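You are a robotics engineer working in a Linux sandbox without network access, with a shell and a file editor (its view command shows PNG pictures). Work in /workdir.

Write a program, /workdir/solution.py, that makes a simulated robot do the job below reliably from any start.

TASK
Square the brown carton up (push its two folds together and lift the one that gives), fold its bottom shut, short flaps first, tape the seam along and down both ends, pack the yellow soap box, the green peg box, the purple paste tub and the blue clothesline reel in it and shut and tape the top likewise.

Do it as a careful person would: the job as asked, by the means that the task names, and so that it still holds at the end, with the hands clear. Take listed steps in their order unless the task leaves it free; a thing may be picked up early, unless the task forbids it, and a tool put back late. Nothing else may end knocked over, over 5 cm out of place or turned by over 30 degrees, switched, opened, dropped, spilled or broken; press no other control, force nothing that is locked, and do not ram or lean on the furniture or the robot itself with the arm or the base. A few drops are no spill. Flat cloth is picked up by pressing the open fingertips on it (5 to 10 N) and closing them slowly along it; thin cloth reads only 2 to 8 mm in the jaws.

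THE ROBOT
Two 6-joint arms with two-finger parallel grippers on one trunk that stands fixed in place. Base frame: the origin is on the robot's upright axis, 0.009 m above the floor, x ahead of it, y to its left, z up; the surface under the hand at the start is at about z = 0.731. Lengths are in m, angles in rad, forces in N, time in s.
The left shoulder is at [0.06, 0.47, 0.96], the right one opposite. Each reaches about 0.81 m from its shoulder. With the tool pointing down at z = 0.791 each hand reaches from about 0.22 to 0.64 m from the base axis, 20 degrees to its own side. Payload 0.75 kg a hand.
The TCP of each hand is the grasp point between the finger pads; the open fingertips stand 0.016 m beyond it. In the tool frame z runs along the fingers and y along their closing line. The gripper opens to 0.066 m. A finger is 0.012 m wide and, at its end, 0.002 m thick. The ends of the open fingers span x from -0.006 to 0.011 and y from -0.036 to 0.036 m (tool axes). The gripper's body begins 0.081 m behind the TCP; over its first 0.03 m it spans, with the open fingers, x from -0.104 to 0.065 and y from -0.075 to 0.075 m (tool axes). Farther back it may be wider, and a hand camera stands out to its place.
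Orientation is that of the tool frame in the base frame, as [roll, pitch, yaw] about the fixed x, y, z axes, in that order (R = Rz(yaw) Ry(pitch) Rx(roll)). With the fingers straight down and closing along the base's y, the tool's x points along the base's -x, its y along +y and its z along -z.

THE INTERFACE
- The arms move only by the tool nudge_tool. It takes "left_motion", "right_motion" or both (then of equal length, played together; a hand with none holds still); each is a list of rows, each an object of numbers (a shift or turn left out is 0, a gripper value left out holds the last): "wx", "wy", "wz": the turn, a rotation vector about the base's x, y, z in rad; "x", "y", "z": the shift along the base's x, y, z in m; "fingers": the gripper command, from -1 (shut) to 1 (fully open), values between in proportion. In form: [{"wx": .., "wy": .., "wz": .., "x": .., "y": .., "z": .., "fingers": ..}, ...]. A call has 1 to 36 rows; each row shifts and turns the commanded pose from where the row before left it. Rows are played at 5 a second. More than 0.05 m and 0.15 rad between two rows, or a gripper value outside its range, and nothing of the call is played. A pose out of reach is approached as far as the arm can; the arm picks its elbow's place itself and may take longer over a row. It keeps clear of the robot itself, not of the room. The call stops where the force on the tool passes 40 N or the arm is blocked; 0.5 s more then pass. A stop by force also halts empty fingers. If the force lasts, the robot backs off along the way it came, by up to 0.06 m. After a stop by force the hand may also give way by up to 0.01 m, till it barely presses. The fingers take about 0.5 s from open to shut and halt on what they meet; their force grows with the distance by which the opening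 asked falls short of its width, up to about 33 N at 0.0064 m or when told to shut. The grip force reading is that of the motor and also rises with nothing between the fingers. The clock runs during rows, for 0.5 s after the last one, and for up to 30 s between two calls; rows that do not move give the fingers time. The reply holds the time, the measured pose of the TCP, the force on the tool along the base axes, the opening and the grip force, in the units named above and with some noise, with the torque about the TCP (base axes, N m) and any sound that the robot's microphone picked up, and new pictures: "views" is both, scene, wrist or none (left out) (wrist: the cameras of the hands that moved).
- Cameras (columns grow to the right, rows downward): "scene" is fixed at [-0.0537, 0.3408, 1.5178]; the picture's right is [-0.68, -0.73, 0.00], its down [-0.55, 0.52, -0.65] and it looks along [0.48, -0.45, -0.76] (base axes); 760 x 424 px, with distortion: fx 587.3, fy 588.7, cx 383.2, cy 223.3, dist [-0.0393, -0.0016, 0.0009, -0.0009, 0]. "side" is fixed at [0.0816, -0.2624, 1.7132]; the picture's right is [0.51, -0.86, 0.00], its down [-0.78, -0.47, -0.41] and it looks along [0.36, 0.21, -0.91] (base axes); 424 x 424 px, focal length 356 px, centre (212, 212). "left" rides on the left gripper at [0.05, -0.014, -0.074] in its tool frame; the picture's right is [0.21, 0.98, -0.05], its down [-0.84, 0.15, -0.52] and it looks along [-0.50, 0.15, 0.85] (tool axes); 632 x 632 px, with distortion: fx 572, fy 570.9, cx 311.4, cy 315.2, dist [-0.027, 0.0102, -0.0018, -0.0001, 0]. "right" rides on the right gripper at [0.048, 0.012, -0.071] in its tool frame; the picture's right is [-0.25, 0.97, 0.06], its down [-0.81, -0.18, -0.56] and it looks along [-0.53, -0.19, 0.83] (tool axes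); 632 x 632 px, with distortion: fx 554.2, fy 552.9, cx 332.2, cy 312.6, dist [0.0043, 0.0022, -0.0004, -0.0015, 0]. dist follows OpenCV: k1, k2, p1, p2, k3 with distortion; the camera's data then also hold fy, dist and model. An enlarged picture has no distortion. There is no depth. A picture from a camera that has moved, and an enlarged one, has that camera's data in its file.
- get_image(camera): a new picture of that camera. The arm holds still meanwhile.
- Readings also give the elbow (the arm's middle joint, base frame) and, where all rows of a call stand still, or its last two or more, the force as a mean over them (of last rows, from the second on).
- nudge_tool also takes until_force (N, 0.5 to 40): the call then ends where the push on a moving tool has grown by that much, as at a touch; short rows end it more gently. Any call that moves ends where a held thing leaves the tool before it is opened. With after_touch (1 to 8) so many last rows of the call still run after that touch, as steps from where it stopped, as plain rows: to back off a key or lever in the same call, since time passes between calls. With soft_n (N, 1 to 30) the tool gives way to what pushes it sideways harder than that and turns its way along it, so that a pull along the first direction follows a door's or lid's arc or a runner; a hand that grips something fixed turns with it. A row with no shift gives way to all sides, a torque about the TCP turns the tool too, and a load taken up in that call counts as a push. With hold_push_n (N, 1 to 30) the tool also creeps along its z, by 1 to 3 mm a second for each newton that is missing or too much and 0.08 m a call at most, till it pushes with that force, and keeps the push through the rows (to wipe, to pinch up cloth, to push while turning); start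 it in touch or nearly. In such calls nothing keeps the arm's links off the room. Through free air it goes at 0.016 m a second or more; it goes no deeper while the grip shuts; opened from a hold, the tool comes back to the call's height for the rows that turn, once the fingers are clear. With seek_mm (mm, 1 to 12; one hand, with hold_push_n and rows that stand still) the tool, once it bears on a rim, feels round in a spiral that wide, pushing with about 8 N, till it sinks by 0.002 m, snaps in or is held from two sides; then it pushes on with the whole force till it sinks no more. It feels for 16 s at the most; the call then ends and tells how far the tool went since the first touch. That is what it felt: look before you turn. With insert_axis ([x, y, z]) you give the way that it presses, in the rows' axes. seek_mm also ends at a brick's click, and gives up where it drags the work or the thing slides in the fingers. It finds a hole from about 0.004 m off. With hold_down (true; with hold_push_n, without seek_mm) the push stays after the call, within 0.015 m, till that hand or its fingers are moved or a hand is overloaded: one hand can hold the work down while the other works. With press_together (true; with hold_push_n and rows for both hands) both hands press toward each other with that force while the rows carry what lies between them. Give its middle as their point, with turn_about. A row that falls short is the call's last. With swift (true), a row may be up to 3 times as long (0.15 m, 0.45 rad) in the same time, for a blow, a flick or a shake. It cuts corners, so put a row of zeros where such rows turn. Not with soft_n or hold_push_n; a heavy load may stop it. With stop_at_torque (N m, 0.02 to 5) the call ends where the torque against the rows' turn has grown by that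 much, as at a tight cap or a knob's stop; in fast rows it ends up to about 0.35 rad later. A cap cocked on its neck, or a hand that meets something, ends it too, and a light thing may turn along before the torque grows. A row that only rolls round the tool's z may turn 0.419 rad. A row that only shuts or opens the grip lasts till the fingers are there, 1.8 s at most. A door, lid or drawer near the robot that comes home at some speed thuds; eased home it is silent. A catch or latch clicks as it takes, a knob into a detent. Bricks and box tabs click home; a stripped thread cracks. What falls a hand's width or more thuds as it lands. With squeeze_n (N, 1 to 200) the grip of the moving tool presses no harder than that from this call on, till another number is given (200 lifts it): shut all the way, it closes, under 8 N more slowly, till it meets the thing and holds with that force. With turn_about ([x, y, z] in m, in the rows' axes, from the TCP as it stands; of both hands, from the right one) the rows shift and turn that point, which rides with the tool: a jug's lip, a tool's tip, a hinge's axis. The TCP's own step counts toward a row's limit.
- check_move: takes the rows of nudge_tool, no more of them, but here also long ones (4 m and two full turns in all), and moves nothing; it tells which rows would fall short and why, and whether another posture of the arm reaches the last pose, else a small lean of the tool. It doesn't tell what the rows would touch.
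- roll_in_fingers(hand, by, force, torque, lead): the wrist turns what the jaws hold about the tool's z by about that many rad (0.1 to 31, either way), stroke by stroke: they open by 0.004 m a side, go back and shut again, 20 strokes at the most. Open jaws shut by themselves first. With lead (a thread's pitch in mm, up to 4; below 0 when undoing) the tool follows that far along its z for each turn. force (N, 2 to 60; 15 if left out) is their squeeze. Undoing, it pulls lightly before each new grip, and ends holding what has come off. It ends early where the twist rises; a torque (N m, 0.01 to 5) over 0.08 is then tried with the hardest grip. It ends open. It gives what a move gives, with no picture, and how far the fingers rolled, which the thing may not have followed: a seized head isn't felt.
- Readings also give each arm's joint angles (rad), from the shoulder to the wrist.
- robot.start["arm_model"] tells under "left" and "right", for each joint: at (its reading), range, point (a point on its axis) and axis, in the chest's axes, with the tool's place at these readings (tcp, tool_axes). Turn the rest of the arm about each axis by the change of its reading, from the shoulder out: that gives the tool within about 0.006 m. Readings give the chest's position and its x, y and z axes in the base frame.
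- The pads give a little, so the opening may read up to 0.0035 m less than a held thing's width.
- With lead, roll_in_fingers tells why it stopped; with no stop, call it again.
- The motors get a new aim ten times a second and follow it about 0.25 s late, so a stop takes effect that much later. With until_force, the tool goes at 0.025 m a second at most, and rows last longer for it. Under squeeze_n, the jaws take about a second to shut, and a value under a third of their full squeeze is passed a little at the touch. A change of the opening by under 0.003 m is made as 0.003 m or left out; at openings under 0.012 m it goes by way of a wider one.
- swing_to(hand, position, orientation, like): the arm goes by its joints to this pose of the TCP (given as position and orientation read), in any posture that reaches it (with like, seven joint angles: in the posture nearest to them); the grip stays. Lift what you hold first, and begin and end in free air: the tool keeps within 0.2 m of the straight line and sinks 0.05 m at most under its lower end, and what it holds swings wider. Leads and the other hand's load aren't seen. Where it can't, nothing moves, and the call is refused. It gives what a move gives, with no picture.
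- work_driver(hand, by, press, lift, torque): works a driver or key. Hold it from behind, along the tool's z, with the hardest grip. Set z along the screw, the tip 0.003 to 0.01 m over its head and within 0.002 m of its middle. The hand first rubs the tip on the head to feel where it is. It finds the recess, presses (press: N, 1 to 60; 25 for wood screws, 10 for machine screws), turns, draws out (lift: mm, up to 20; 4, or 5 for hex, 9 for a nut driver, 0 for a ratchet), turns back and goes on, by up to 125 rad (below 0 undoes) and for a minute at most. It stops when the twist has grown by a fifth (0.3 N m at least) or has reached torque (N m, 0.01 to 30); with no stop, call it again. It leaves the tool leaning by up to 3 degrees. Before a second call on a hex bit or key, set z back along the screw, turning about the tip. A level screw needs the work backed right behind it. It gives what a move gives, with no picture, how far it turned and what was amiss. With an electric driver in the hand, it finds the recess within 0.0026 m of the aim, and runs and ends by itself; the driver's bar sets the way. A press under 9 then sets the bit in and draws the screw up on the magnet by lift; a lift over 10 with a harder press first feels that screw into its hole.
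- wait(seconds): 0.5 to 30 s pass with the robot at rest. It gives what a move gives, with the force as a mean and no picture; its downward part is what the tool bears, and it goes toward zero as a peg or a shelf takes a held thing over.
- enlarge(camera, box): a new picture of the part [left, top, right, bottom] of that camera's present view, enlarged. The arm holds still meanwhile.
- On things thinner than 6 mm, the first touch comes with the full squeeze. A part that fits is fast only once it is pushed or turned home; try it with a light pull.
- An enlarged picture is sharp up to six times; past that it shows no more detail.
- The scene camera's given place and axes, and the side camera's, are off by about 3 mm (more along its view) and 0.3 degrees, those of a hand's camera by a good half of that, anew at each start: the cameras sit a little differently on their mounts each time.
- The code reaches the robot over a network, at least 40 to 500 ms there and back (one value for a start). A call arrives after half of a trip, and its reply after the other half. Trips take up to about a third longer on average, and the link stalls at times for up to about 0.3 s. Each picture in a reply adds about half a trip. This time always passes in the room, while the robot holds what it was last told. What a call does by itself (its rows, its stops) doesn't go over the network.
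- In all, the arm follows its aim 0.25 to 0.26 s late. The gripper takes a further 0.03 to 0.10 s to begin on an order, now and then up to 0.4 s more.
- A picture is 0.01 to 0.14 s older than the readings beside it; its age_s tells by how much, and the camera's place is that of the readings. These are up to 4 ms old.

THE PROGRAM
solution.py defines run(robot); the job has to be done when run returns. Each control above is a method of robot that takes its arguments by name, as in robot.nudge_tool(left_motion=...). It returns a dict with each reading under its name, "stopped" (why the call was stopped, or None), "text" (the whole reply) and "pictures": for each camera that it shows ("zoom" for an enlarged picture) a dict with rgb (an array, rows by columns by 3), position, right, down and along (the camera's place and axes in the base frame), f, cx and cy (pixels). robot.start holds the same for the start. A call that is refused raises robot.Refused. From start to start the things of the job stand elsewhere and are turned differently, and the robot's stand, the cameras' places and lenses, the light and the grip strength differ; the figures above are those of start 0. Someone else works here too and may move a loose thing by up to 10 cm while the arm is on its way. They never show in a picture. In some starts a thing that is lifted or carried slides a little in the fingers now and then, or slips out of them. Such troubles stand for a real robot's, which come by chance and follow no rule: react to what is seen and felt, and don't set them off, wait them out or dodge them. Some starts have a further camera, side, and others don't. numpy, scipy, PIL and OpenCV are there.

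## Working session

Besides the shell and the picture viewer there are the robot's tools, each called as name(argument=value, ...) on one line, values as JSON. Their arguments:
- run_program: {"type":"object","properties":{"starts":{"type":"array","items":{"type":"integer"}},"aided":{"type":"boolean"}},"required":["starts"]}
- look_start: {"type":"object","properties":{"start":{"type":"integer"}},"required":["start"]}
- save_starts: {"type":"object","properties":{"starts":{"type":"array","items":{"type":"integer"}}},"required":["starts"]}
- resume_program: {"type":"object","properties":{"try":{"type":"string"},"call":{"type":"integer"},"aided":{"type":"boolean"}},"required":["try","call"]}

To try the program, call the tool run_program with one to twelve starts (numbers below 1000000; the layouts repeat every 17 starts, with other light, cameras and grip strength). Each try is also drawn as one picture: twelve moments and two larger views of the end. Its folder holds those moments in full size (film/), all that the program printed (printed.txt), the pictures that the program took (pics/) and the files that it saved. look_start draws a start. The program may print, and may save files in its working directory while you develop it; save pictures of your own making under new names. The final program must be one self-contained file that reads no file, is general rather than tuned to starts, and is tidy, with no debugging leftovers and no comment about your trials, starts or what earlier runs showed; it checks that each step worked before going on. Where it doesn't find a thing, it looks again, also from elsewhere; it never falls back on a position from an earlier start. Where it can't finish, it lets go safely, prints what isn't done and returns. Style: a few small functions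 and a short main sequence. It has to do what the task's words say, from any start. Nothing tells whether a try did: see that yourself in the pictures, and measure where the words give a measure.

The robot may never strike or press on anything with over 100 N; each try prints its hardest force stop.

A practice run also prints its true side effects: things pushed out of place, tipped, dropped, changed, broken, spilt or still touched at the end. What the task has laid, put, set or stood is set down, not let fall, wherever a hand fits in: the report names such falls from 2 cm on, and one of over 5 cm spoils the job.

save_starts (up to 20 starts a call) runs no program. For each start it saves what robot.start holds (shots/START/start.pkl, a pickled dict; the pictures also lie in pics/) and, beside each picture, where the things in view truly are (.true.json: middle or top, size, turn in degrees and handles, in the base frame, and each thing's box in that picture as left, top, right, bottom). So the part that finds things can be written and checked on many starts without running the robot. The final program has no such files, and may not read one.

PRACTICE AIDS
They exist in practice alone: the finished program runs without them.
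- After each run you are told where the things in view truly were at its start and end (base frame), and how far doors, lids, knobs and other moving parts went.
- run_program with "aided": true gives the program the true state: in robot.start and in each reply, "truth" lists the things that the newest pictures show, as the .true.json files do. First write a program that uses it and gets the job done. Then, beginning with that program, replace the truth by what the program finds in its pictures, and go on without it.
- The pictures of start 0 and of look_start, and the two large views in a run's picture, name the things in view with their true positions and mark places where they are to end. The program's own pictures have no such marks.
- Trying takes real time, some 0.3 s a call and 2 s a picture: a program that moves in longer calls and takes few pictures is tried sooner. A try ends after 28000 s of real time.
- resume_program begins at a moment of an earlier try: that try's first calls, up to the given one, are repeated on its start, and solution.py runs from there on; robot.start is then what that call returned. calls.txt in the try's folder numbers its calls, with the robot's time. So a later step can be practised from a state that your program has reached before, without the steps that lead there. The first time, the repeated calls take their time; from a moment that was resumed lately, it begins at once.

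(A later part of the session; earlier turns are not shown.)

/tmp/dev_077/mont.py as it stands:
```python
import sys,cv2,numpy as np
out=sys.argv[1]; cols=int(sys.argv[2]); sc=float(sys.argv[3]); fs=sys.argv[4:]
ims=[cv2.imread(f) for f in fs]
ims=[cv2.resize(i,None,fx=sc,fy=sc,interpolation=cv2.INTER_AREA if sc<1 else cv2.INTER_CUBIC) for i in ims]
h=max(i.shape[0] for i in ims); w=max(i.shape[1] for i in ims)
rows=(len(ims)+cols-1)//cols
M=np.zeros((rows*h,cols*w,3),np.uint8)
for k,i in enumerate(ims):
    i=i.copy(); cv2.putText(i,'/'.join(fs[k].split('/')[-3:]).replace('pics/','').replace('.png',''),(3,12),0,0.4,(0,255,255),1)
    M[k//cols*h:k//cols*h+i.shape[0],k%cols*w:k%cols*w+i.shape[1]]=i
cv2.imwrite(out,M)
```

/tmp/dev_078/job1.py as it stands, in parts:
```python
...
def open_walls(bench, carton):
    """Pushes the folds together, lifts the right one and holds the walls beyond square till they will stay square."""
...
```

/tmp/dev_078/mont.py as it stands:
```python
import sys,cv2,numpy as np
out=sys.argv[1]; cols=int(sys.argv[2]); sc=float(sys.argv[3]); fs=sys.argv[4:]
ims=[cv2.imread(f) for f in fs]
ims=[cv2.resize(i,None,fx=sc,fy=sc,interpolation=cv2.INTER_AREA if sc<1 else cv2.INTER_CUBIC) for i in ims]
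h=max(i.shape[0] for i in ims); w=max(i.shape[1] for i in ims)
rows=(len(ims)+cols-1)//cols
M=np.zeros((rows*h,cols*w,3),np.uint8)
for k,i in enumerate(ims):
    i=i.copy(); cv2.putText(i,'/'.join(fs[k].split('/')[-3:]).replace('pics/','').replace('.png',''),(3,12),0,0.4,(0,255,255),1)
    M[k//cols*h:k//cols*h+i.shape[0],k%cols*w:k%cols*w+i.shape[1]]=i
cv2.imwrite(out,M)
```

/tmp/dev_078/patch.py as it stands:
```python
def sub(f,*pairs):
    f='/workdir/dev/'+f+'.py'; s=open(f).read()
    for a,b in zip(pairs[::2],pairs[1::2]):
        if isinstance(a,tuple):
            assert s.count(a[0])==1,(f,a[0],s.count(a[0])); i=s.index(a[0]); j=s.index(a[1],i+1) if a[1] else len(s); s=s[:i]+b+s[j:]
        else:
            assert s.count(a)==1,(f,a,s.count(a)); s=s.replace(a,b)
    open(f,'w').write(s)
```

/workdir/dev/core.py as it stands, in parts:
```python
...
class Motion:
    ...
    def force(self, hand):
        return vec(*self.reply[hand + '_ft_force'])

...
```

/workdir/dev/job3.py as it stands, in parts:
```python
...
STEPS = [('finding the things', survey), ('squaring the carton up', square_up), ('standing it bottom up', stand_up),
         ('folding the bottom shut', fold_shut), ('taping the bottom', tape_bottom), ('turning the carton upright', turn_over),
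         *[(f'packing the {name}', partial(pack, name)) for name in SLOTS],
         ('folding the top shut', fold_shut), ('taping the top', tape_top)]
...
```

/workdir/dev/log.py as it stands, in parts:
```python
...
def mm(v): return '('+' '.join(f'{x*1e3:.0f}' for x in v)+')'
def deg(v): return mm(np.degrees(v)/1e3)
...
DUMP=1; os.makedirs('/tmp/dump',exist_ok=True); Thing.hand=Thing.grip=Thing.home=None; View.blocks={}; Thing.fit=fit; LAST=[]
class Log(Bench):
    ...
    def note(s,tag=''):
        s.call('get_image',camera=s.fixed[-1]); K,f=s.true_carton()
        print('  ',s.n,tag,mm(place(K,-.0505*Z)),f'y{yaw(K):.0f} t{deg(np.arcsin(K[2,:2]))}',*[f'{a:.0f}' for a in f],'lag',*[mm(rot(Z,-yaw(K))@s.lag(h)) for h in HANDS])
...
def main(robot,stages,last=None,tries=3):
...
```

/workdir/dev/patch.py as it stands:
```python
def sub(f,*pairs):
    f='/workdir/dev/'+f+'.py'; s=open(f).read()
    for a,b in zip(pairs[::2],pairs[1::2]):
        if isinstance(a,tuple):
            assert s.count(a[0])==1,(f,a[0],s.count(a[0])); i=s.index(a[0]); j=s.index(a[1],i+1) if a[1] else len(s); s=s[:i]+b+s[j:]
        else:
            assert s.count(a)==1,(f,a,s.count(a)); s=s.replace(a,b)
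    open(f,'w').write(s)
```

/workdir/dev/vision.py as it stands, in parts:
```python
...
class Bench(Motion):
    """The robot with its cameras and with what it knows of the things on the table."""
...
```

```bash
cd /workdir && cat dev/job3.py; cat dev/log.py; cat dev/fake.py; cat dev/t6.py; cat dev/vis.py; cat dev/m; cat dev/mont.py
```

```text
from job2 import *

# ---------------------------------------------------------------- packing

SLOTS = {'soap box': (-.048, .066), 'peg box': (.042, .06), 'paste tub': (.042, -.022), 'clothesline reel': (-.048, -.016)}


def grip_on(turn, tilt, pitch):
    """A grip across a good, in its frame: turned, tilted toward one finger and pitched about the closing line."""
    R = rot(Z, turn) @ rot(X, tilt) @ rot(Y, pitch) @ aim(0, 90)
    return tip_at(.008 * R[:, 2] * (1, 1, 0) + max(.015, .004 + .033 * abs(R[2, 1])) * Z, R)


def down_to(T, height=.07):
    return [pose(height * Z) @ T, T]


def turns_of(good):
    return range(0, 360, 180 if len(good.form) == 3 else 30)


def slot_of(bench, good):
    """Where a good is let go; it leans toward the middle, since only there the hand fits in."""
    x, y = SLOTS[good.name]
    return bench.things['carton'].T @ pose((x, y, -.085), rot(Y, -555 * x) @ rot(Z, 90))


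def packing_grips(bench, good):
    """The grips, with their costs, with which the right hand best reaches into the carton."""
    blocks = bench.room('carton', *GOODS) + list(bench.things['carton'].blocks(False))
    rated = [(abs(pitch) / 30 + bench.choose('right', [(0, down_to(slot_of(bench, good) @ grip_on(turn, 0, pitch), .21))],
                                             blocks, good.form[-2] + .012, None, .008)[0], turn, pitch)
             for turn, pitch in product((0, 180), (0, -15, 15, -22, 22))]
    return [(cost, grip_on(turn, 0, pitch)) for (cost, _, pitch), turn in product(sorted(rated)[:4], turns_of(good))]


def ground(bench, T):
    """The height of the board or of the table under T."""
    over = block_distance(level(T, bench.table)[:3, 3], bench.things['board'].blocks()) < .001
    return bench.table + .012 * over


def is_packed(bench, good):
    corners = place(inv(bench.things['carton'].T), good.corners())
    return (np.abs(corners.mean(0)[:2]) < (.075, .11)).all() and corners[:, 2].max() < -.005


def find_good(bench, good):
    """Looks for a good that is not where it should be, with the nearer hand first."""
    last = level(good.T, bench.table + .006)
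    for hand in HANDS[::1 if last[1, 3] > 0 else -1]:
        with suppress(Failed):
            good.T = last
            bench.find(hand, good, .3, range(0, 180, 15))
            good.T = level(good.T, ground(bench, good.T))
            return
    raise Failed(f'the {good.name} is not to be seen')


def pick(bench, hand, good, grips):
    """Takes a good with the best of the grips."""
    stroke = bench.approach(hand, good, lambda: [(cost, down_to(good.T @ grip)) for cost, grip in grips], .066)
    good.home = level(good.T, ground(bench, good.T))
    low = good.home @ inv(good.T) @ stroke[1]
    if not bench.follow({hand: [pose(.03 * Z) @ low, low]}, 2, .05) or norm(bench.lag(hand)) > .012:
        raise Failed(f'the fingers do not get round the {good.name}')
    bench.grip({hand: 0}, squeeze_n=10)
    if abs(bench.width(hand) - good.form[-2]) > .01:
        raise Failed(f'the {good.name} is not between the fingers')
    bench.carry(hand, good, .1)
    bench.move({hand: stroke[:1]}, .08, push={hand: NONE})
    bench.check_grip(good)


def set_down(bench, good, T, height, turns=(0,)):
    """Lowers the held good from a height to the pose T and lets go."""
    hand, blocks = good.hand, bench.room('carton', *GOODS) + list(bench.things['carton'].blocks(False))
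    strokes = [(0, down_to(T @ pose(R=rot(Z, turn)) @ good.grip, height)) for turn in turns]
    stroke = bench.choose(hand, strokes, blocks, bench.width(hand), None, .008)[1]
    if stroke is None:
        raise Failed(f'the {hand} hand cannot set the {good.name} down')
    goal = bench.go(hand, [(0, stroke)], enough=-1)[1] @ inv(good.grip)
    low = goal @ bench.check_grip(good)
    bench.follow({hand: [pose(z * Z) @ low for z in np.linspace(height, 0, int(height / .05) + 2)] + [low]}, 2, .08)
    bench.press({hand: NONE})
    bench.release(good, bench.width(hand) + .012, T[2, 3])
    bench.move({hand: [low @ pose(-.025 * Z), pose(height * Z) @ low @ pose(-.01 * Z)]}, .08)


def hand_over(bench, good, right_grips):
    """The left hand sets a good down where the right one can take it."""
    def costs(T):
        yield bench.crowding(good, .005) if T[2, 3] == bench.table else 1000 * max(0, block_distance(good.corners()[::2], [top]).max())
        yield bench.rate('right', [(cost, down_to(T @ grip)) for cost, grip in right_grips], .066, (good.name,), .003)
        yield bench.rate('left', [(cost, down_to(T @ grip)) for cost, grip in left_grips], .066, (good.name,), .003)

    def rated(grips, T):
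        return sorted([(cost + bench.rate('left', [(0, down_to(T @ grip))], .066, (good.name,), .003), grip) for cost, grip in grips],
                      key=lambda g: g[0])

    top = next(bench.things['board'].blocks())
    left_grips = rated([(abs(tilt) / 6 + abs(pitch) / 30, grip_on(turn, tilt, pitch))
                        for turn, tilt, pitch in product(turns_of(good), (0, 12, -12, 22, -22), range(-45, 46, 15))], good.T)[:8]
    spot = bench.best_place(good, [(3 * np.hypot(x - .35, y), pose((x, y, bench.table + z), rot(Z, yaw))) for x, y, z, yaw in product(
        np.arange(.28, .5, .04), np.arange(-.08, .13, .04), (0, .012), range(0, 360, 30))], costs)
    pick(bench, 'left', good, rated(left_grips, spot)[:1])
    set_down(bench, good, spot, .07)
    bench.watch('left', bench.things['carton'], 20, down=45, distance=.55)


def put_in(bench, good):
    grips = packing_grips(bench, good)
    if bench.rate('right', [(cost, down_to(good.T @ grip)) for cost, grip in grips], .066, (good.name,), .003) > grips[0][0] + 1.5:
        hand_over(bench, good, grips)
    pick(bench, 'right', good, grips)
    see_carton(bench)
    set_down(bench, good, slot_of(bench, good), .21, turns_of(good))
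    good.T = level(good.T, bench.table + .009)
    bench.watch('right', good, down=80, distance=.38)
    bench.look(good, spread=(.02, .02, .003, .05, .05, .1))
    bench.inside()  # dev


def pack(name, bench):
    good = bench.things[name]
    if good.home is not None:
        find_good(bench, good)
    if not is_packed(bench, good):
        good.home = good.T
        put_in(bench, good)
    if not is_packed(bench, good):
        raise Failed(f'the {name} is not in the carton')


# ---------------------------------------------------------------- the job

STEPS = [('finding the things', survey), ('squaring the carton up', square_up), ('standing it bottom up', stand_up),
         ('folding the bottom shut', fold_shut), ('taping the bottom', tape_bottom), ('turning the carton upright', turn_over),
         *[(f'packing the {name}', partial(pack, name)) for name in SLOTS],
         ('folding the top shut', fold_shut), ('taping the top', tape_top)]


def let_go(bench):
    """Sets down what is held where it came from, and draws the hands back."""
    for thing in bench.things.values():
        with suppress(Failed):
            if thing.hand and thing.name in GOODS:
                bench.check_grip(thing)
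                set_down(bench, thing, thing.home, .07)
            elif thing.hand:
                put_gun(bench, thing.home)
        if thing.hand and bench.width(thing.hand) < .012:
            bench.release(thing, .02, thing.home[2, 3])
    for hand, arm in bench.arms.items():
        with suppress(Failed):
            if not arm.mass:
                bench.grip({hand: min(bench.width(hand) + .015, .066)}, squeeze_n=200)
            if gap(arm.balls(arm.q), bench.room()) < .02:
                bench.leave(hand, pose(), .02 * Z - .06 * bench.tool(hand)[:3, 2])


def attempt(bench, step, tries=3):
    """Does a step, and again if it did not work; gives what went wrong at the last try, or None."""
    for _ in range(tries):
        try:
            return step(bench)
        except (Failed, bench.robot.Refused) as error:
            trouble = error
            bench.failed(error)  # dev
            let_go(bench)
    return trouble


def run(robot):
    bench = Bench(robot)
    for i, (_, step) in enumerate(STEPS):
        trouble = attempt(bench, step)
        if trouble:
            print(f'Stopped because {trouble}. Not done:', '; '.join(words for words, _ in STEPS[i:]))
            return
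"""debug wrapper round Bench"""
import traceback,sys,pickle,os,glob,copy
from vis import *
np.set_printoptions(precision=3,suppress=True,linewidth=220)
NAMES={'soap box':'yellow soap box','peg box':'green peg box','paste tub':'purple paste tub','clothesline reel':'blue clothesline reel','gun':'red tape gun','board':'goods board','leaflet':'carton leaflet'}
def yaw(T): return np.degrees(np.arctan2(-T[0,1],T[1,1]))
def mm(v): return '('+' '.join(f'{x*1e3:.0f}' for x in v)+')'
def deg(v): return mm(np.degrees(v)/1e3)
_fit=Thing.fit
def fit(t,views,*a,**k): t.before=(t.T,t.form,t.grip,a[:2]); t.q=_fit(t,views,*a,**k); LAST[:]=views; return t.q
DUMP=1; os.makedirs('/tmp/dump',exist_ok=True); Thing.hand=Thing.grip=Thing.home=None; View.blocks={}; Thing.fit=fit; LAST=[]
class Log(Bench):
    heard=''
    def __init__(s,robot):
        s.n=s.moved=0; s.T={}; s.tiles=[]; s.upd(robot.start); Bench.__init__(s,robot)
    def upd(s,r):
        for t in r.get('truth') or []: s.T[t.get('name','carton leaflet')]=dict(t,n=s.n)
    def call(s,name,**k):
        r=Bench.call(s,name,**k); s.n+=1; s.upd(r)
        if name not in('get_image','enlarge'): s.moved=s.n
        known=('stops so far','t:','left_','right_','chest','left joints allow','right joints allow')
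        ex=[l for l in r['text'].split('\n') if l and not l.startswith(known)] if name not in('get_image','enlarge') else []
        if ex: print(f'[{s.n}]',' / '.join(e.split('; the commanded')[0][:150] for e in ex).replace('heard: ',''),end=' ' if len(ex)==1 and 'heard' in ex[0] else '\n')
        return r
    def err(s,name):
        th=s.things[name]; t=s.T.get(NAMES.get(name,'brown carton'))
        if not t: return '?'
        if name=='carton': K,f=s.true_carton(); return mm(th.T[:3,3]-K[:3,3])+f" r{deg(rotvec(th.T[:3,:3]@K[:3,:3].T))} "+' '.join(f'{a:.0f}/{b:.0f}' for a,b in zip(th.form,f))
        if name=='gun': a,b=th.T[:3,3]-t['handles'][0],place(th.T,(.0935,.0167,0))-t['centre']; return mm(a)+mm(a+(b-a)*2.5)
        c=np.vstack(sum(th.shape(*th.form).values(),[])); p=place(th.T,(c.min(0)+c.max(0))/2)
        return mm(p-t['centre'])+f" {(yaw(th.T)-t['yaw']+45)%90-45:.0f} "+(mm(np.sort(np.ptp(c,axis=0))-np.sort(t['size'])) if len(th.form) else '')
    def true_carton(s):
        nm=max(t['n'] for k,t in s.T.items() if k.startswith('brown'))
        T={k[13:]:t for k,t in s.T.items() if k.startswith('brown') and t['n']>=s.moved}
        a=s.a=next((180-T[k]['now'] if k[0]=='b' else T[k]['now'] for k in('back wall','left wall','right wall') if k in T),getattr(s,'a',2))
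        d=.17*vec(0,-np.cos(np.radians(a)),np.sin(np.radians(a))); mid=dict(front=-d/2,back=d/2,left=.12*Y,right=-.12*Y); A=[];B=[]
        for w,c in mid.items():
            for e,sg in(('top',1),('bottom',-1)):
                k=f'{w} {e} flap'
                if k in T: A.append(c+X*sg*(.0505 if w in('front','back') else .0465)); B.append(T[k]['pivot'])
        if '' in T: A.append(-d/2-.002*Z); B.append(T['']['centre'])
        if len(A)<3: return np.eye(4),np.zeros(5)
        A=np.array(A);B=np.array(B); R=Rotation.align_vectors(B-B.mean(0),A-A.mean(0))[0].as_matrix(); M=pose(B.mean(0)-R@A.mean(0),R)
        up=R[2,0]>.7; K=M@pose(R=rot(Y,90 if up else -90))@pose(.0505*Z)
        return K,[(a-90)*(-1 if up else 1)]+[T.get(f"{w} {'top' if up else 'bottom'} flap",{}).get('now',np.nan) for w in (('front','left','back','right') if up else ('back','left','front','right'))]
    def note(s,tag=''):
        s.call('get_image',camera=s.fixed[-1]); K,f=s.true_carton()
        print('  ',s.n,tag,mm(place(K,-.0505*Z)),f'y{yaw(K):.0f} t{deg(np.arcsin(K[2,:2]))}',*[f'{a:.0f}' for a in f],'lag',*[mm(rot(Z,-yaw(K))@s.lag(h)) for h in HANDS])
    def roller(s,K):
        s.call('get_image',camera='right'); t=s.T['red tape gun']; G=s.measured('right')@inv(s.things['gun'].grip); h,c=place(inv(G),t['handles'][0]),place(inv(G),t['centre']); d=c-h-vec(.0936,.0165,0)
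        D=pose(h,Rotation.from_rotvec((0,-d[2]/.0936,d[1]/.0936)).as_matrix()); print('  ',s.n,'roller',mm(place(inv(K)@G,ROLLER)),'true',mm(place(inv(K)@G@D,ROLLER)))
    def inside(s):
        K=s.true_carton()[0]; print('  ',*[k[:4]+mm(p)+f"t{t['tilt']}" for k in GOODS for t in [s.T[NAMES[k]]] for p in [place(inv(K),t['centre'])] if abs(p[1])<.13])
    def show(s,thing,tag):
        sheet([overlay(v,[thing],size=380,tag=f'{s.n} {v.camera}') for v in LAST[-4:]],4,f'look{s.n}.jpg')
        r=s.robot,s.first,s.reply; s.robot=s.first=None; s.reply={k:v for k,v in s.reply.items() if k!='pictures'}; DUMP and pickle.dump((s,thing,LAST),open(f'/tmp/dump/{os.path.basename(os.getcwd())}_{s.n}.pkl','wb')); s.robot,s.first,s.reply=r
        print('  ',s.n,tag,thing.name[:6],f'q{thing.q:.2f}',mm(thing.T[:2,3])+f'{yaw(thing.T):.0f}','err',s.err(thing.name))
    def look(s,thing,*a,**k):
        try: return Bench.look(s,thing,*a,**k)
        finally: s.show(thing,'look')
    def check_grip(s,thing,*a,**k):
        H=Bench.check_grip(s,thing,*a,**k); s.show(thing,f'held{mm(H[:3,3])}a{np.degrees(np.arctan2(H[0,2],-H[2,2])):.0f} w{s.width(thing.hand)*1e3:.0f}'); return H
    def failed(s,e):
        for f in (sys.stdout,s.out): print('!!',s.n,e,[f'{f.name}:{f.lineno}' for f in traceback.extract_tb(e.__traceback__)[1:]],file=f)
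    def save(s,stage):
        r=s.robot; s.robot=None; os.makedirs('st',exist_ok=True); pickle.dump((stage,s),open('st/'+'_'.join(f'{v:.4f}' for v in key(s.reply))+'.pkl','wb')); s.robot=r
def key(r): return np.r_[r['left_position'],r['right_position']]
def main(robot,stages,last=None,tries=3):
    from job3 import attempt
    out=sys.stdout; sys.stdout=open('log.txt','w',1); Log.out=out
    first=0
    if robot.start['t']>1:
        f=[f for f in sorted(glob.glob('/workdir/runs/*/st/*_*_*.pkl')) if np.abs(vec(*os.path.basename(f)[:-4].split('_'))-key(robot.start)).max()<.002][-1]; first,b=pickle.load(open(f,'rb')); b.robot=robot
    else: b=Log(robot)
    for i,(words,step) in list(enumerate(stages))[first:last]:
        if attempt(b,step,tries): print('FAILED',b.n,words); print('FAILED',b.n,words,file=out); return
        b.save(i+1); print(f'== {b.n} done:',words)
        if i==0: print('  ',*[k[:3]+b.err(k)+f'q{t.q:.1f}' for k,t in b.things.items()])
"""kinematic stand-in for the robot, and a Bench that knows the truth"""
from log import *
class Fake:
    class Refused(Exception): pass
    def __init__(s,n):
        s.n=n; s.start=pickle.load(open(f'/workdir/shots/{n}/start.pkl','rb')); s.a={h:Arm(h) for h in HANDS}
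        for h,a in s.a.items(): q=np.delete(s.start[h+'_joint angles'],2)*a.signs; a.q=q-a.droop(q); a.sent=a.tool()
        s.r=dict(s.start,text='',stopped=None)
GUNS={1:(302,101,55),2:(347,110,-28),3:(318,108,42),6:(327,143,-30),8:(315,132,0),9:(350,165,-55),10:(350,170,0),14:(320,88,20),15:(333,128,45),16:(325,132,-3)}
class Dry(Log):
    def __init__(s,robot):
        Log.__init__(s,robot); n=robot.n%17; T=pickle.load(open('/workdir/dev/layouts.pkl','rb'))[n]; c=T['brown carton']; s.table=zt=c['foot_top_z'][0]
        F=pose((*c['centre'][:2],zt),rot(Z,c['yaw']+90)); at=lambda t,z,turn=0: pose((*t['centre'][:2],z),rot(Z,t['yaw']+turn))
        add=lambda *a: s.things.update({a[0]:Thing(*a)})
        add('carton',carton_shape,F@pose((-.0505,-.085,.007),rot(Y,-90)),(-88,0,0,0,0,0))
        t=T.get('goods board',dict(centre=(.53,.18),yaw=85,size=(.19,.28))); add('board',board_shape,at(t,zt,90),t['size'][1::-1])
        t=T.get('carton leaflet'); add('leaflet',leaflet_shape,at(t,zt,(t['yaw']+180)%180-90-t['yaw'])@pose(-.0965*X) if t else F@pose((.21,-.08,0)))
        t=T.get('red tape gun')
        if t: add('gun',gun_shape,pose(t['handles'][0],rot(Z,t['yaw'])))
        else: u,v,a=GUNS[n]; add('gun',gun_shape,pose((.05+(263-v)/333,(155-u)/333,zt+.029),rot(Z,a))@pose((-.125,-.025,0)))
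        for k,(shape,size) in GOODS.items():
            t=T.get(NAMES[k]) or dict(centre=place(s.things['board'].T,(-.1,.05,0)),yaw=0,size=size); add(k,shape,at(t,zt+.012),t['size'][-len(size):])
        s.edge=cv2.convexHull(np.float32(np.vstack([t.corners() for t in s.things.values()]+[place(F,[(0,-.8,0),(.5,-.8,0),(.5,.3,0),(-.13,.3,0)])])[:,:2]))
    def joints(s,h): return Log.joints(s,h) if s.arms[h].q is None else s.arms[h].q
    def width(s,h): return s.arms[h].opening or (.022 if s.tool(h)[1,3]<-.35 else .052)
    def call(s,name,**k): s.heard='rip'; return s.robot.r
    def view(s,*a): return None
    def look(s,*a,**k): return 0
    def find(s,*a,**k): pass
    def note(s,*a): pass
    def inside(s,*a): pass
    def roller(s,*a): pass
    def show(s,*a): pass
Thing.fit=lambda *a,**k: 1
import job2; job2.check_tape=lambda b: b.watch('right',b.things['carton'])
Thing.search=lambda *a,**k: 1
Thing.fit=lambda t,*a,**k: 1-(abs(t.form[0])/999 if len(t.form) else 0)
from fake import *
from job3 import *
import sys,traceback,time
for n in map(int,sys.argv[1:]):
    b=Dry(Fake(n)); t=time.time(); print(n,end='')
    try:
        for _,f in STEPS[1:]: f(b)
    except Failed as e: print('FAILED',e,[f'{f.name}:{f.lineno}' for f in traceback.extract_tb(e.__traceback__)[1:]])
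    print('   ',round(time.time()-t),'s')
from vision import *
def overlay(view,things,crop=True,size=420,tag=''):
    im=view.rgb.copy(); pts=[]
    for t in things:
        for (v,colours,ev) in t.clues([view]):
            l=t.outline(view,t.layers()[colours]); l.match(ev,.003)
            pts+=[(u,(0,255,255) if f else (255,0,0) if w else (255,255,0)) for u,f,w in zip(l.uv,l.found,l.wrong)]
    H,W=im.shape[:2]; c,w=vec(W,H)/2,max(W,H)
    if crop and len(pts)>3: U=np.array([p[0] for p in pts]); c=(U.min(0)+U.max(0))/2; w=min(w,np.ptp(U,axis=0).max()*1.25+10)
    s=size/w; im=cv2.warpAffine(im,np.float32([[s,0,size/2-s*c[0]],[0,s,size/2-s*c[1]]]),(size,size))
    for u,col in pts: cv2.circle(im,tuple(np.int32(((u-c)*s+size/2)*8)),6,col,-1,cv2.LINE_AA,3)
    cv2.putText(im,tag,(2,14),0,.5,(255,255,255)); return im
def sheet(tiles,cols,f='/workdir/pics/a.png'):
    tiles=tiles+[0*tiles[0]]*(-len(tiles)%cols); cv2.imwrite(f,np.vstack([np.hstack(tiles[i:i+cols]) for i in range(0,len(tiles),cols)])[:,:,::-1])
#!/bin/bash
# m cols scale [glob...] : montage of newest run's pictures into pics/a.png
d=$(ls -d /workdir/runs/* | tail -1); [ -n "$R" ] && d=$(ls -d /workdir/runs/$R* | tail -1); cd $d/pics; c=$1; s=$2; shift; shift
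if [ $# -eq 0 ]; then f=$(ls *.png | grep -v '^000'); else f=$(ls $@); fi
rm -f /workdir/pics/a.png; python3 /workdir/dev/mont.py /workdir/pics/a.png $c $s $f
import sys,cv2,numpy as np
out=sys.argv[1]; cols=int(sys.argv[2]); sc=float(sys.argv[3]); fs=sys.argv[4:]
import os; os.path.exists(out) and os.remove(out)
ims=[cv2.imread(f) for f in fs]
ims=[cv2.resize(i,None,fx=sc,fy=sc,interpolation=cv2.INTER_AREA if sc<1 else cv2.INTER_CUBIC) for i in ims]
h=max(i.shape[0] for i in ims); w=max(i.shape[1] for i in ims)
rows=(len(ims)+cols-1)//cols
M=np.zeros((rows*h,cols*w,3),np.uint8)
for k,i in enumerate(ims):
    i=i.copy(); cv2.putText(i,'/'.join(fs[k].split('/')[-3:]).replace('pics/','').replace('.png',''),(3,12),0,0.4,(0,255,255),1)
    M[k//cols*h:k//cols*h+i.shape[0],k%cols*w:k%cols*w+i.shape[1]]=i
cv2.imwrite(out,M)
```

```bash
cd /workdir; dev/l 082_start17; ls runs/082_start17 | head -40; ls runs/082_start17/film
```

```text
== 48 done: finding the things
car(-1 0 0) r(0 0 0) -88/-88 0/0 0/0 0/nan 0/-0q1.0 boa(0 -4 1) -1 (1 0 -2)q0.9 lea(1 0 1) -1 q0.8 gun(2 4 0)(1 5 0)q0.7 soa(-2 -1 2) 1 (2 2 4)q0.8 peg(-3 0 2) 5 (2 3 4)q
54 carton q0.98 (251 -221)1 err (0 -1 1) r(0 0 0) -88/-88 0/0 0/0 0/0 0/0
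64  (302 -222 737) y2 t(90 0) -88 0 0 0 0 lag (7 18 -9) (11 -8 7)
67  (302 -222 737) y2 t(90 0) -88 0 0 0 0 lag (1 0 0) (10 3 16)
79 square carton q0.37 (249 -224)1 err (-2 -1 1) r(0 0 0) -88/-88 0/0 0/0 0/0 0/0
84 carton q0.98 (251 -224)1 err (-1 -1 0) r(0 0 0) -88/-88 0/0 0/0 0/0 0/nan
94  (301 -234 738) y4 t(90 0) -88 0 0 0 nan lag (10 13 -5) (11 -9 6)
97  (301 -234 738) y4 t(90 0) -88 0 0 0 nan lag (-1 0 2) (11 2 15)
109 square carton q0.40 (249 -238)4 err (-2 -1 1) r(0 0 0) -88/-88 0/0 0/0 0/0 0/nan
114 carton q0.98 (250 -238)4 err (-1 -1 1) r(0 0 0) -88/-88 0/0 0/0 0/0 0/nan
124  (302 -245 738) y5 t(90 0) -88 0 0 0 nan lag (11 11 -3) (15 -9 8)
127  (302 -245 738) y5 t(90 0) -88 0 0 0 nan lag (2 3 2) (11 1 16)
139 square carton q0.39 (250 -251)5 err (-1 -1 1) r(0 0 0) -88/-88 0/0 0/0 0/0 0/nan
!! 139 the carton does not stay square ['square_up:125']
147 carton q0.98 (250 -251)5 err (-1 -1 1) r(0 0 0) -88/-88 0/0 0/0 0/0 0/nan
157  (308 -254 738) y9 t(90 0) -88 0 0 0 nan lag (13 8 -1) (15 -13 10)
160  (308 -254 738) y9 t(90 0) -88 0 0 0 nan lag (0 2 0) (15 0 18)
172 square carton q0.36 (256 -262)8 err (-3 0 0) r(0 0 -1) -88/-88 0/0 0/0 0/0 0/nan
178 carton q0.95 (258 -262)9 err (-1 0 1) r(0 0 0) -88/-88 0/0 0/0 0/0 0/0
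[187] stopped in row 6 (right hand): the force on the tool passed its limit at 40 N (the readings are from after the stop)
188  (329 -240 738) y12 t(90 0) -88 0 0 0 0 lag (0 0 0) (0 0 0)
191  (328 -241 737) y12 t(90 0) -88 0 0 0 0 lag (2 2 3) (14 3 17)
204 square carton q0.50 (278 -252)12 err (-2 0 1) r(0 0 0) -88/-88 0/0 0/0 0/0 0/0
210 carton q0.98 (278 -253)12 err (-1 -1 0) r(0 0 0) -88/-88 0/0 0/0 0/0 0/nan
[219] stopped in row 6 (right hand): the arm was blocked (hand on something outside)
220  (332 -231 739) y13 t(89 1) -88 0 0 0 nan lag (0 0 0) (0 0 0)
223  (332 -231 738) y13 t(90 0) -88 0 0 0 nan lag (3 1 3) (13 -1 17)
236 square carton q0.56 (280 -242)12 err (-2 0 -2) r(0 0 -1) -88/-88 0/0 0/0 0/0 0/nan
!! 236 the carton does not stay square ['square_up:125']
FAILED 238 squaring the carton up
calls.txt
film
film.png
log.txt
look109.jpg
look114.jpg
look139.jpg
look147.jpg
look172.jpg
look178.jpg
look204.jpg
look210.jpg
look236.jpg
look54.jpg
look79.jpg
look84.jpg
pics
printed.txt
solution.py
st
00_0s.png
01_31s.png
02_61s.png
03_81s.png
04_106s.png
05_180s.png
06_214s.png
07_292s.png
08_370s.png
09_520s.png
10_636s.png
11_757s.png
```

```bash
cd /workdir && sed -n 50,70p runs/082_start17/calls.txt | cut -c1-260; ls runs/082_start17/pics | sed -n 20,45p | tr '\n' ' '; for r in 18 19 20; do dev/l 082_start$r 45 115 | head -8; done
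```

```text
50 76.6 s nudge_tool
51 78.3 s nudge_tool
52 80.7 s nudge_tool
53 80.8 s enlarge
54 81.0 s enlarge
55 82.6 s nudge_tool
56 83.8 s nudge_tool
57 84.9 s nudge_tool
58 85.7 s nudge_tool
59 87.3 s nudge_tool
60 90.3 s nudge_tool
61 91.7 s nudge_tool
62 93.9 s nudge_tool
63 96.4 s nudge_tool
64 96.5 s get_image
65 100.3 s nudge_tool
66 102.7 s nudge_tool
67 102.8 s get_image
68 105.9 s nudge_tool
69 126.5 s wait
70 147.1 s wait
014_left.png 016_left.json 016_left.png 019_left.json 019_left.png 021_left.json 021_left.png 024_right.json 024_right.png 026_right.json 026_right.png 029_right.json 029_right.png 031_right.json 031_right.png 034_right.json 034_right.png 036_right.json 036_right.png 037_zoom.json 037_zoom.png 038_zoom.json 038_zoom.png 041_scene.json 041_scene.png 042_side.json 56 carton q0.99 (395 -148)-4 err (-5 2 2) r(0 1 0) -88/-88 0/0 0/0 0/0 0/0
66  (455 -106 820) y-5 t(90 0) -31 0 0 0 0 lag (7 4 3) (2 1 4)
69  (460 -60 832) y-6 t(90 0) 1 0 0 0 0 lag (0 -2 2) (3 -5 3)
81 square carton q0.90 (400 -79)-4 err (-7 0 5) r(0 0 0) 5/4 0/0 0/0 0/0 0/0
== 81 done: squaring the carton up
place carton [ 390. -210.] 20 2.7 [0.  0.1 0.1 0.  0.  0.8 0.1 0.  0.8 0.1 0.2 0.1 0. ]
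88 carton q0.94 (400 -79)-4 err (-6 0 4) r(0 0 0) 5/4 0/0 0/0 0/0 0/0
96 carton q0.96 (388 -201)20 err (-5 1 2) r(0 1 0) 1/0 -1/-3 0/0 0/0 0/0
59 carton q0.98 (378 -242)2 err (-3 0 -1) r(0 0 0) -88/-88 0/0 0/0 0/nan 0/0
69  (430 -193 826) y2 t(90 0) -30 0 0 0 0 lag (3 3 2) (2 -1 2)
72  (428 -146 838) y2 t(90 0) 3 0 0 nan 0 lag (-1 2 -1) (2 -9 1)
84 square carton q0.93 (373 -163)3 err (-5 2 0) r(0 0 0) 5/4 0/0 0/0 0/0 0/0
== 84 done: squaring the carton up
place carton [ 360. -240.] 15 4.0 [1.2 0.1 0.1 0.  0.  0.1 0.1 0.  0.1 0.1 1.5 0.1 0. ]
90 carton q0.95 (375 -164)3 err (-3 1 0) r(0 0 0) 5/4 0/0 0/0 0/0 0/0
98 carton q0.97 (363 -240)15 err (-4 1 0) r(0 0 0) 0/0 -1/-2 0/0 0/0 0/0
56 carton q0.98 (358 -205)-2 err (2 2 0) r(0 0 0) -88/-88 0/nan 0/0 0/0 0/0
66  (411 -163 814) y-3 t(89 1) -29 0 0 0 0 lag (0 3 1) (-1 1 0)
69  (413 -117 824) y-3 t(90 0) 2 0 0 nan 0 lag (0 -1 0) (-1 -4 0)
81 square carton q0.95 (359 -133)-2 err (0 2 2) r(0 0 1) 4/4 0/0 0/0 0/nan 0/0
== 81 done: squaring the carton up
place carton [ 390. -240.] 15 2.3 [0.  0.1 0.1 0.  0.  0.6 0.1 0.  0.2 0.1 0.2 0.1 0. ]
87 carton q0.96 (359 -134)-2 err (0 1 1) r(0 0 0) 4/4 0/0 0/0 0/0 0/0
95 carton q0.93 (388 -230)13 err (2 1 -1) r(0 1 -1) 1/0 -1/-2 0/0 0/0 0/0
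```

```bash
cd /workdir && ls runs/082_start17/pics/*.png | sed -n 14,34p | xargs -n1 basename | tr '\n' ' '; cd runs/082_start17/pics; python3 /workdir/dev/mont.py /workdir/pics/a.png 2 1 053_zoom.png 054_zoom.png 064_side.png ../film/04_106s.png
```

```text
024_right.png 026_right.png 029_right.png 031_right.png 034_right.png 036_right.png 037_zoom.png 038_zoom.png 041_scene.png 042_side.png 043_left.png 044_right.png 047_scene.png 048_side.png 049_left.png 050_scene.png 051_right.png 052_left.png 053_side.png 054_zoom.png 055_zoom.png [ WARN:0@0.028] global loadsave.cpp:275 findDecoder imread_('053_zoom.png'): can't open/read file: check file path/integrity
[ WARN:0@0.044] global loadsave.cpp:275 findDecoder imread_('064_side.png'): can't open/read file: check file path/integrity
Traceback (most recent call last):
  File "/workdir/dev/mont.py", line 5, in <module>
    ims=[cv2.resize(i,None,fx=sc,fy=sc,interpolation=cv2.INTER_AREA if sc<1 else cv2.INTER_CUBIC) for i in ims]
         ~~~~~~~~~~^^^^^^^^^^^^^^^^^^^^^^^^^^^^^^^^^^^^^^^^^^^^^^^^^^^^^^^^^^^^^^^^^^^^^^^^^^^^^^
cv2.error: OpenCV(4.12.0) /io/opencv/modules/imgproc/src/resize.cpp:4208: error: (-215:Assertion failed) !ssize.empty() in function 'resize'
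```

View /workdir/pics/a.png

```text
The path /workdir/pics/a.png does not exist. Please provide a valid path.
```

```bash
cd /workdir/runs/082_start17/pics; ls *.png | sed -n 34,44p | tr '\n' ' '; python3 /workdir/dev/mont.py /workdir/pics/a.png 2 .8 054_zoom.png 055_zoom.png 065_side.png ../film/04_106s.png
```

```text
055_zoom.png 056_left.png 063_zoom.png 064_zoom.png 076_side.png 080_side.png 094_scene.png 095_side.png 096_left.png 097_right.png 102_zoom.png [ WARN:0@0.026] global loadsave.cpp:275 findDecoder imread_('065_side.png'): can't open/read file: check file path/integrity
Traceback (most recent call last):
  File "/workdir/dev/mont.py", line 5, in <module>
    ims=[cv2.resize(i,None,fx=sc,fy=sc,interpolation=cv2.INTER_AREA if sc<1 else cv2.INTER_CUBIC) for i in ims]
         ~~~~~~~~~~^^^^^^^^^^^^^^^^^^^^^^^^^^^^^^^^^^^^^^^^^^^^^^^^^^^^^^^^^^^^^^^^^^^^^^^^^^^^^^
cv2.error: OpenCV(4.12.0) /io/opencv/modules/imgproc/src/resize.cpp:4208: error: (-215:Assertion failed) !ssize.empty() in function 'resize'
```

View /workdir/pics/a.png

```text
The path /workdir/pics/a.png does not exist. Please provide a valid path.
```

```bash
cd /workdir/runs/082_start17/pics; python3 /workdir/dev/mont.py /workdir/pics/a.png 2 .9 063_zoom.png 064_zoom.png 076_side.png ../film/03_81s.png
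```

```text
(no output)
```

View /workdir/pics/a.png

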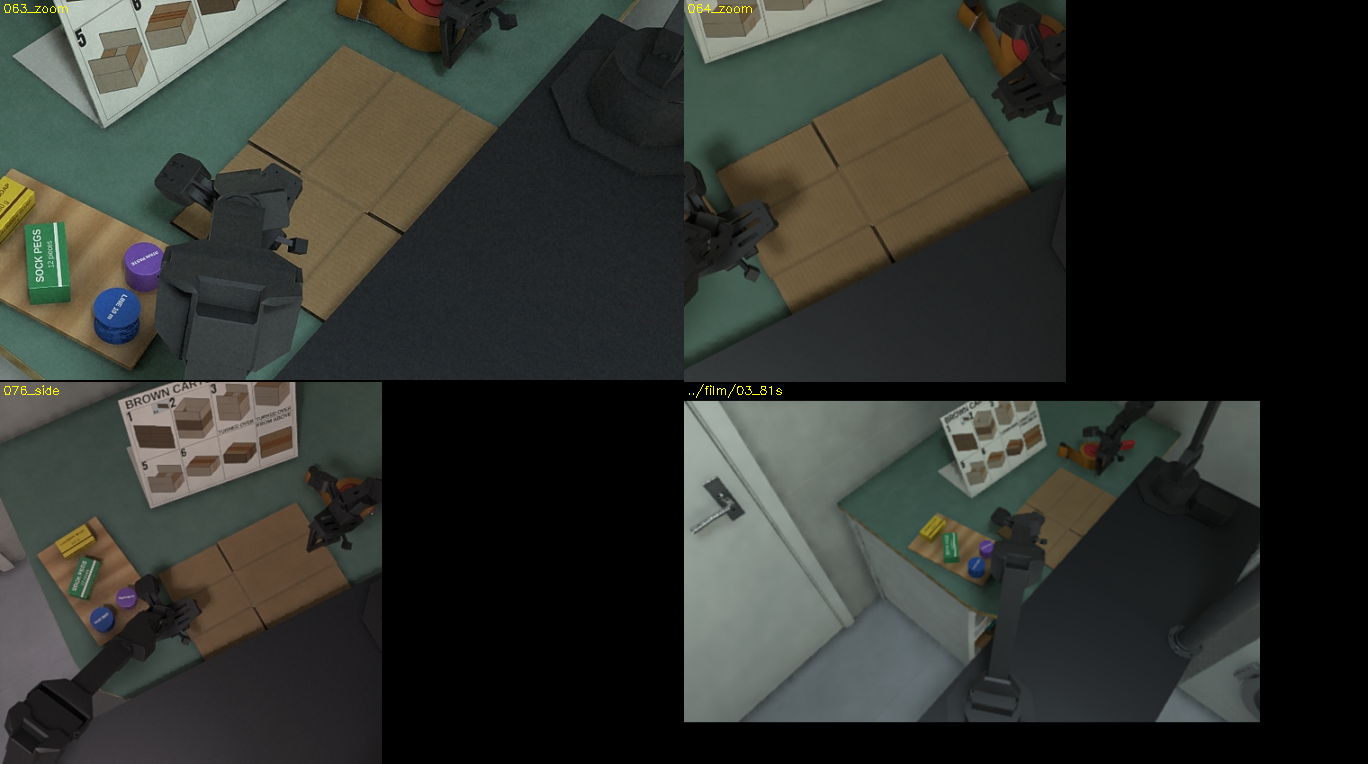

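```bash
cd /workdir/dev && cat > /tmp/p.py <<'E'
from patch import sub
sub('log',"    def roller(s,K):","""    def go(s,hand,c,*a,**k):
        r=Bench.go(s,hand,c,*a,**k)
        if VERB: i=[i for i,x in enumerate(c) if x[1] is r][0]; print('  ',s.n,'go',hand,i,'of',len(c),f'{c[i][0]:.1f}',deg(s.arms[hand].q))
        return r
    def play(s,paths,*a,**k):
        r=Bench.play(s,paths,*a,**k)
        if VERB>1 and a and a[0] is not None: s.note(' '.join(h[0]+mm(s.force(h)/1e3) for h in paths))
        return r
    def roller(s,K):""","DUMP=1;","VERB=0; DUMP=1;","def main(robot,stages,last=None,tries=3):\n","def main(robot,stages,last=None,tries=3,verb=0):\n    global VERB; VERB=verb\n")
E
PYTHONPATH=. python3 /tmp/p.py; sed -i 's/${2:-3})/${2:-3},${3:-0})/' stub; cat > /workdir/solution.py <<'E'
import sys; sys.path.insert(0,'/workdir/dev')
from log import main
import job3,job1
def one(b):
    b.rest=lambda s: None
    job1.open_walls(b,b.things['carton']); del b.rest
def run(robot): main(robot,[job3.STEPS[0],('x',one)],None,1,2)
E
rm -f /tmp/dump/07* /tmp/dump/080* /tmp/dump/081*; df -h /tmp | tail -1
```

```text
/dev/vda        252G  7.6G   74G  10% /
```

resume_program(try="082_start17", call=48, aided=true)

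```text
start 17: the program crashed; ended at 79 s after 6 calls; force stops 0; side effects: none; picture: runs/083_start17/film.png
truly, at the start (base frame, m): brown carton middle [0.299, -0.134, 0.732], turned -88.0 degrees; yellow soap box middle [0.591, 0.132, 0.758], turned -82.0 degrees; brown carton inside top [0.255, -0.135, 0.819], turned -88.0 degrees; green peg box middle [0.493, 0.149, 0.76], turned -43.0 degrees; purple paste tub middle [0.4, 0.078, 0.762], turned 71.0 degrees; blue clothesline reel middle [0.38, 0.152, 0.761], turned 101.0 degrees; brown carton back top flap middle [0.398, -0.301, 0.742], turned to 0.0 degrees (shut 90.0, open 0.0); brown carton back wall middle [0.304, -0.304, 0.742], turned to 178.0 degrees (shut 90.0, open 0.0); brown carton front top flap middle [0.393, -0.132, 0.732], turned to 0.0 degrees (shut 90.0, open 0.0); brown carton left top flap middle [0.388, -0.097, 0.739], turned to 0.0 degrees (shut 90.0, open 0.0); brown carton left wall middle [0.299, -0.099, 0.739], turned to 2.0 degrees (shut 90.0, open 0.0); brown carton back bottom flap middle [0.21, -0.307, 0.742], turned to 0.0 degrees (shut 90.0, open 0.0); brown carton front bottom flap middle [0.206, -0.137, 0.732], turned to 0.0 degrees (shut 90.0, open 0.0); brown carton left bottom flap middle [0.209, -0.102, 0.739], turned to 0.0 degrees (shut 90.0, open 0.0); carton leaflet middle [0.676, -0.295, 0.863], turned -95.0 degrees; red tape gun middle [0.366, -0.573, 0.76], turned 55.0 degrees
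truly, at the end (base frame, m): yellow soap box middle [0.591, 0.132, 0.758], turned -82.0 degrees; brown carton inside top [0.255, -0.135, 0.819], turned -88.0 degrees; green peg box middle [0.493, 0.149, 0.76], turned -43.0 degrees; purple paste tub middle [0.4, 0.078, 0.762], turned 71.0 degrees; blue clothesline reel middle [0.38, 0.152, 0.761], turned 101.0 degrees; brown carton left wall middle [0.299, -0.099, 0.739], turned to 2.0 degrees (shut 90.0, open 0.0); brown carton right wall middle [0.305, -0.339, 0.735], turned to 2.0 degrees (shut 90.0, open 0.0); red tape gun middle [0.366, -0.573, 0.76], turned 55.0 degrees; brown carton left bottom flap middle [0.209, -0.102, 0.739], turned to 0.0 degrees (shut 90.0, open 0.0); brown carton left top flap middle [0.388, -0.097, 0.739], turned to 0.0 degrees (shut 90.0, open 0.0); brown carton back wall middle [0.304, -0.304, 0.742], turned to 178.0 degrees (shut 90.0, open 0.0); brown carton back bottom flap middle [0.21, -0.307, 0.742], turned to 0.0 degrees (shut 90.0, open 0.0); brown carton front bottom flap middle [0.206, -0.137, 0.732], turned to 0.0 degrees (shut 90.0, open 0.0); brown carton front top flap middle [0.393, -0.132, 0.732], turned to 0.0 degrees (shut 90.0, open 0.0); brown carton back top flap middle [0.398, -0.301, 0.742], turned to 0.0 degrees (shut 90.0, open 0.0); goods board middle [0.486, 0.122, 0.736], turned 100.0 degrees
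truly, parts that move: brown carton back top flap turns from 90 (shut) to 0 (open) degrees: 0 at the start, 0 to 0 on the way, 0 at the end; brown carton back wall turns from 90 (shut) to 0 (open) degrees: 178 at the start, 178 to 178 on the way, 178 at the end; brown carton front top flap turns from 90 (shut) to 0 (open) degrees: 0 at the start, 0 to 0 on the way, 0 at the end; brown carton left top flap turns from 90 (shut) to 0 (open) degrees: 0 at the start, 0 to 0 on the way, 0 at the end; brown carton left wall turns from 90 (shut) to 0 (open) degrees: 2 at the start, 2 to 2 on the way, 2 at the end; brown carton back bottom flap turns from 90 (shut) to 0 (open) degrees: 0 at the start, 0 to 0 on the way, 0 at the end; brown carton front bottom flap turns from 90 (shut) to 0 (open) degrees: 0 at the start, 0 to 0 on the way, 0 at the end; brown carton left bottom flap turns from 90 (shut) to 0 (open) degrees: 0 at the start, 0 to 0 on the way, 0 at the end
Traceback (most recent call last):
  File "/workdir/dev/job3.py", line 166, in attempt
    return step(bench)
  File "solution.py", line 6, in one
    job1.open_walls(b,b.things['carton']); del b.rest
    ~~~~~~~~~~~~~~~^^^^^^^^^^^^^^^^^^^^^^
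  File "/workdir/dev/job1.py", line 86, in open_walls
    if bench.look(carton) < .004:
       ~~~~~~~~~~^^^^^^^^
  File "/workdir/dev/log.py", line 68, in look
    finally: s.show(thing,'look')
             ~~~~~~^^^^^^^^^^^^^^
  File "/workdir/dev/log.py", line 64, in show
    r=s.robot,s.first,s.reply; s.robot=s.first=None; s.reply={k:v for k,v in s.reply.items() if k!='pictures'}; DUMP and pickle.dump((s,thing,LAST),open(f'/tmp/dump/{os.path.basename(os.getcwd())}_{s.n}.pkl','wb')); s.robot,s.first,s.reply=r
                                                                                                                         ~~~~~~~~~~~^^^^^^^^^^^^^^^^^^^^^^^^^^^^^^^^^^^^^^^^^^^^^^^^^^^^^^^^^^^^^^^^^^^^^^^^^^^^^^^^^^
AttributeError: Can't get local object 'one.<locals>.<lambda>'

During handling of the above exception, another exception occurred:

Traceback (most recent call last):
  File "solution.py", line 7, in run
    def run(robot): main(robot,[job3.STEPS[0],('x',one)],None,1,2)
                    ~~~~^^^^^^^^^^^^^^^^^^^^^^^^^^^^^^^^^^^^^^^^^^
  File "/workdir/dev/log.py", line 85, in main
    if attempt(b,step,tries): print('FAILED',b.n,words); print('FAILED',b.n,words,file=out); return
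       ~~~~~~~^^^^^^^^^^^^^^
  File "/workdir/dev/job3.py", line 167, in attempt
    except (Failed, bench.robot.Refused) as error:
                    ^^^^^^^^^^^^^^^^^^^
AttributeError: 'NoneType' object has no attribute 'Refused'
```

```bash
cd /workdir && cat > /workdir/solution.py <<'E'
import sys; sys.path.insert(0,'/workdir/dev')
from log import main,Log
import job3,job1
Log.rest=lambda s,t: None
def one(b): job1.open_walls(b,b.things['carton'])
def run(robot): main(robot,[job3.STEPS[0],('x',one)],None,1,2)
E
```

```text
(no output)
```

resume_program(try="082_start17", call=48, aided=true)

```text
start 17: the program ran to its end; ended at 112 s after 36 calls; force stops 0; side effects: none; picture: runs/084_start17/film.png
truly, at the start (base frame, m): brown carton middle [0.299, -0.134, 0.732], turned -88.0 degrees; yellow soap box middle [0.591, 0.132, 0.758], turned -82.0 degrees; brown carton inside top [0.255, -0.135, 0.819], turned -88.0 degrees; green peg box middle [0.493, 0.149, 0.76], turned -43.0 degrees; purple paste tub middle [0.4, 0.078, 0.762], turned 71.0 degrees; blue clothesline reel middle [0.38, 0.152, 0.761], turned 101.0 degrees; brown carton back top flap middle [0.398, -0.301, 0.742], turned to 0.0 degrees (shut 90.0, open 0.0); brown carton back wall middle [0.304, -0.304, 0.742], turned to 178.0 degrees (shut 90.0, open 0.0); brown carton front top flap middle [0.393, -0.132, 0.732], turned to 0.0 degrees (shut 90.0, open 0.0); brown carton left top flap middle [0.388, -0.097, 0.739], turned to 0.0 degrees (shut 90.0, open 0.0); brown carton left wall middle [0.299, -0.099, 0.739], turned to 2.0 degrees (shut 90.0, open 0.0); brown carton back bottom flap middle [0.21, -0.307, 0.742], turned to 0.0 degrees (shut 90.0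, open 0.0); brown carton front bottom flap middle [0.206, -0.137, 0.732], turned to 0.0 degrees (shut 90.0, open 0.0); brown carton left bottom flap middle [0.209, -0.102, 0.739], turned to 0.0 degrees (shut 90.0, open 0.0); carton leaflet middle [0.676, -0.295, 0.863], turned -95.0 degrees; red tape gun middle [0.366, -0.573, 0.76], turned 55.0 degrees
truly, at the end (base frame, m): brown carton middle [0.298, -0.137, 0.732], turned -88.0 degrees; yellow soap box middle [0.591, 0.132, 0.758], turned -82.0 degrees; brown carton inside top [0.253, -0.139, 0.819], turned -88.0 degrees; green peg box middle [0.493, 0.149, 0.76], turned -43.0 degrees; purple paste tub middle [0.4, 0.078, 0.762], turned 71.0 degrees; blue clothesline reel middle [0.38, 0.152, 0.761], turned 101.0 degrees; brown carton back wall middle [0.305, -0.307, 0.742], turned to 178.0 degrees (shut 90.0, open 0.0); goods board middle [0.486, 0.122, 0.736], turned 100.0 degrees; brown carton back bottom flap middle [0.211, -0.311, 0.742], turned to 0.0 degrees (shut 90.0, open 0.0); brown carton back top flap middle [0.398, -0.303, 0.742], turned to 0.0 degrees (shut 90.0, open 0.0); brown carton left wall middle [0.297, -0.102, 0.739], turned to 2.0 degrees (shut 90.0, open 0.0); brown carton front bottom flap middle [0.204, -0.141, 0.732], turned to 0.0 degrees (shut 90.0, open 0.0); brown carton front top flap middle [0.392, -0.134, 0.732], turned to 0.0 degrees (shut 90.0, open 0.0); brown carton left bottom flap middle [0.207, -0.106, 0.739], turned to 0.0 degrees (shut 90.0, open 0.0); brown carton left top flap middle [0.387, -0.099, 0.739], turned to 0.0 degrees (shut 90.0, open 0.0); red tape gun middle [0.366, -0.573, 0.76], turned 55.0 degrees
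truly, parts that move: brown carton back top flap turns from 90 (shut) to 0 (open) degrees: 0 at the start, 0 to 0 on the way, 0 at the end; brown carton back wall turns from 90 (shut) to 0 (open) degrees: 178 at the start, 178 to 178 on the way, 178 at the end; brown carton front top flap turns from 90 (shut) to 0 (open) degrees: 0 at the start, 0 to 0 on the way, 0 at the end; brown carton left top flap turns from 90 (shut) to 0 (open) degrees: 0 at the start, 0 to 0 on the way, 0 at the end; brown carton left wall turns from 90 (shut) to 0 (open) degrees: 2 at the start, 2 to 2 on the way, 2 at the end; brown carton back bottom flap turns from 90 (shut) to 0 (open) degrees: 0 at the start, 0 to 0 on the way, 0 at the end; brown carton front bottom flap turns from 90 (shut) to 0 (open) degrees: 0 at the start, 0 to 0 on the way, 0 at the end; brown carton left bottom flap turns from 90 (shut) to 0 (open) degrees: 0 at the start, 0 to 0 on the way, 0 at the end
```

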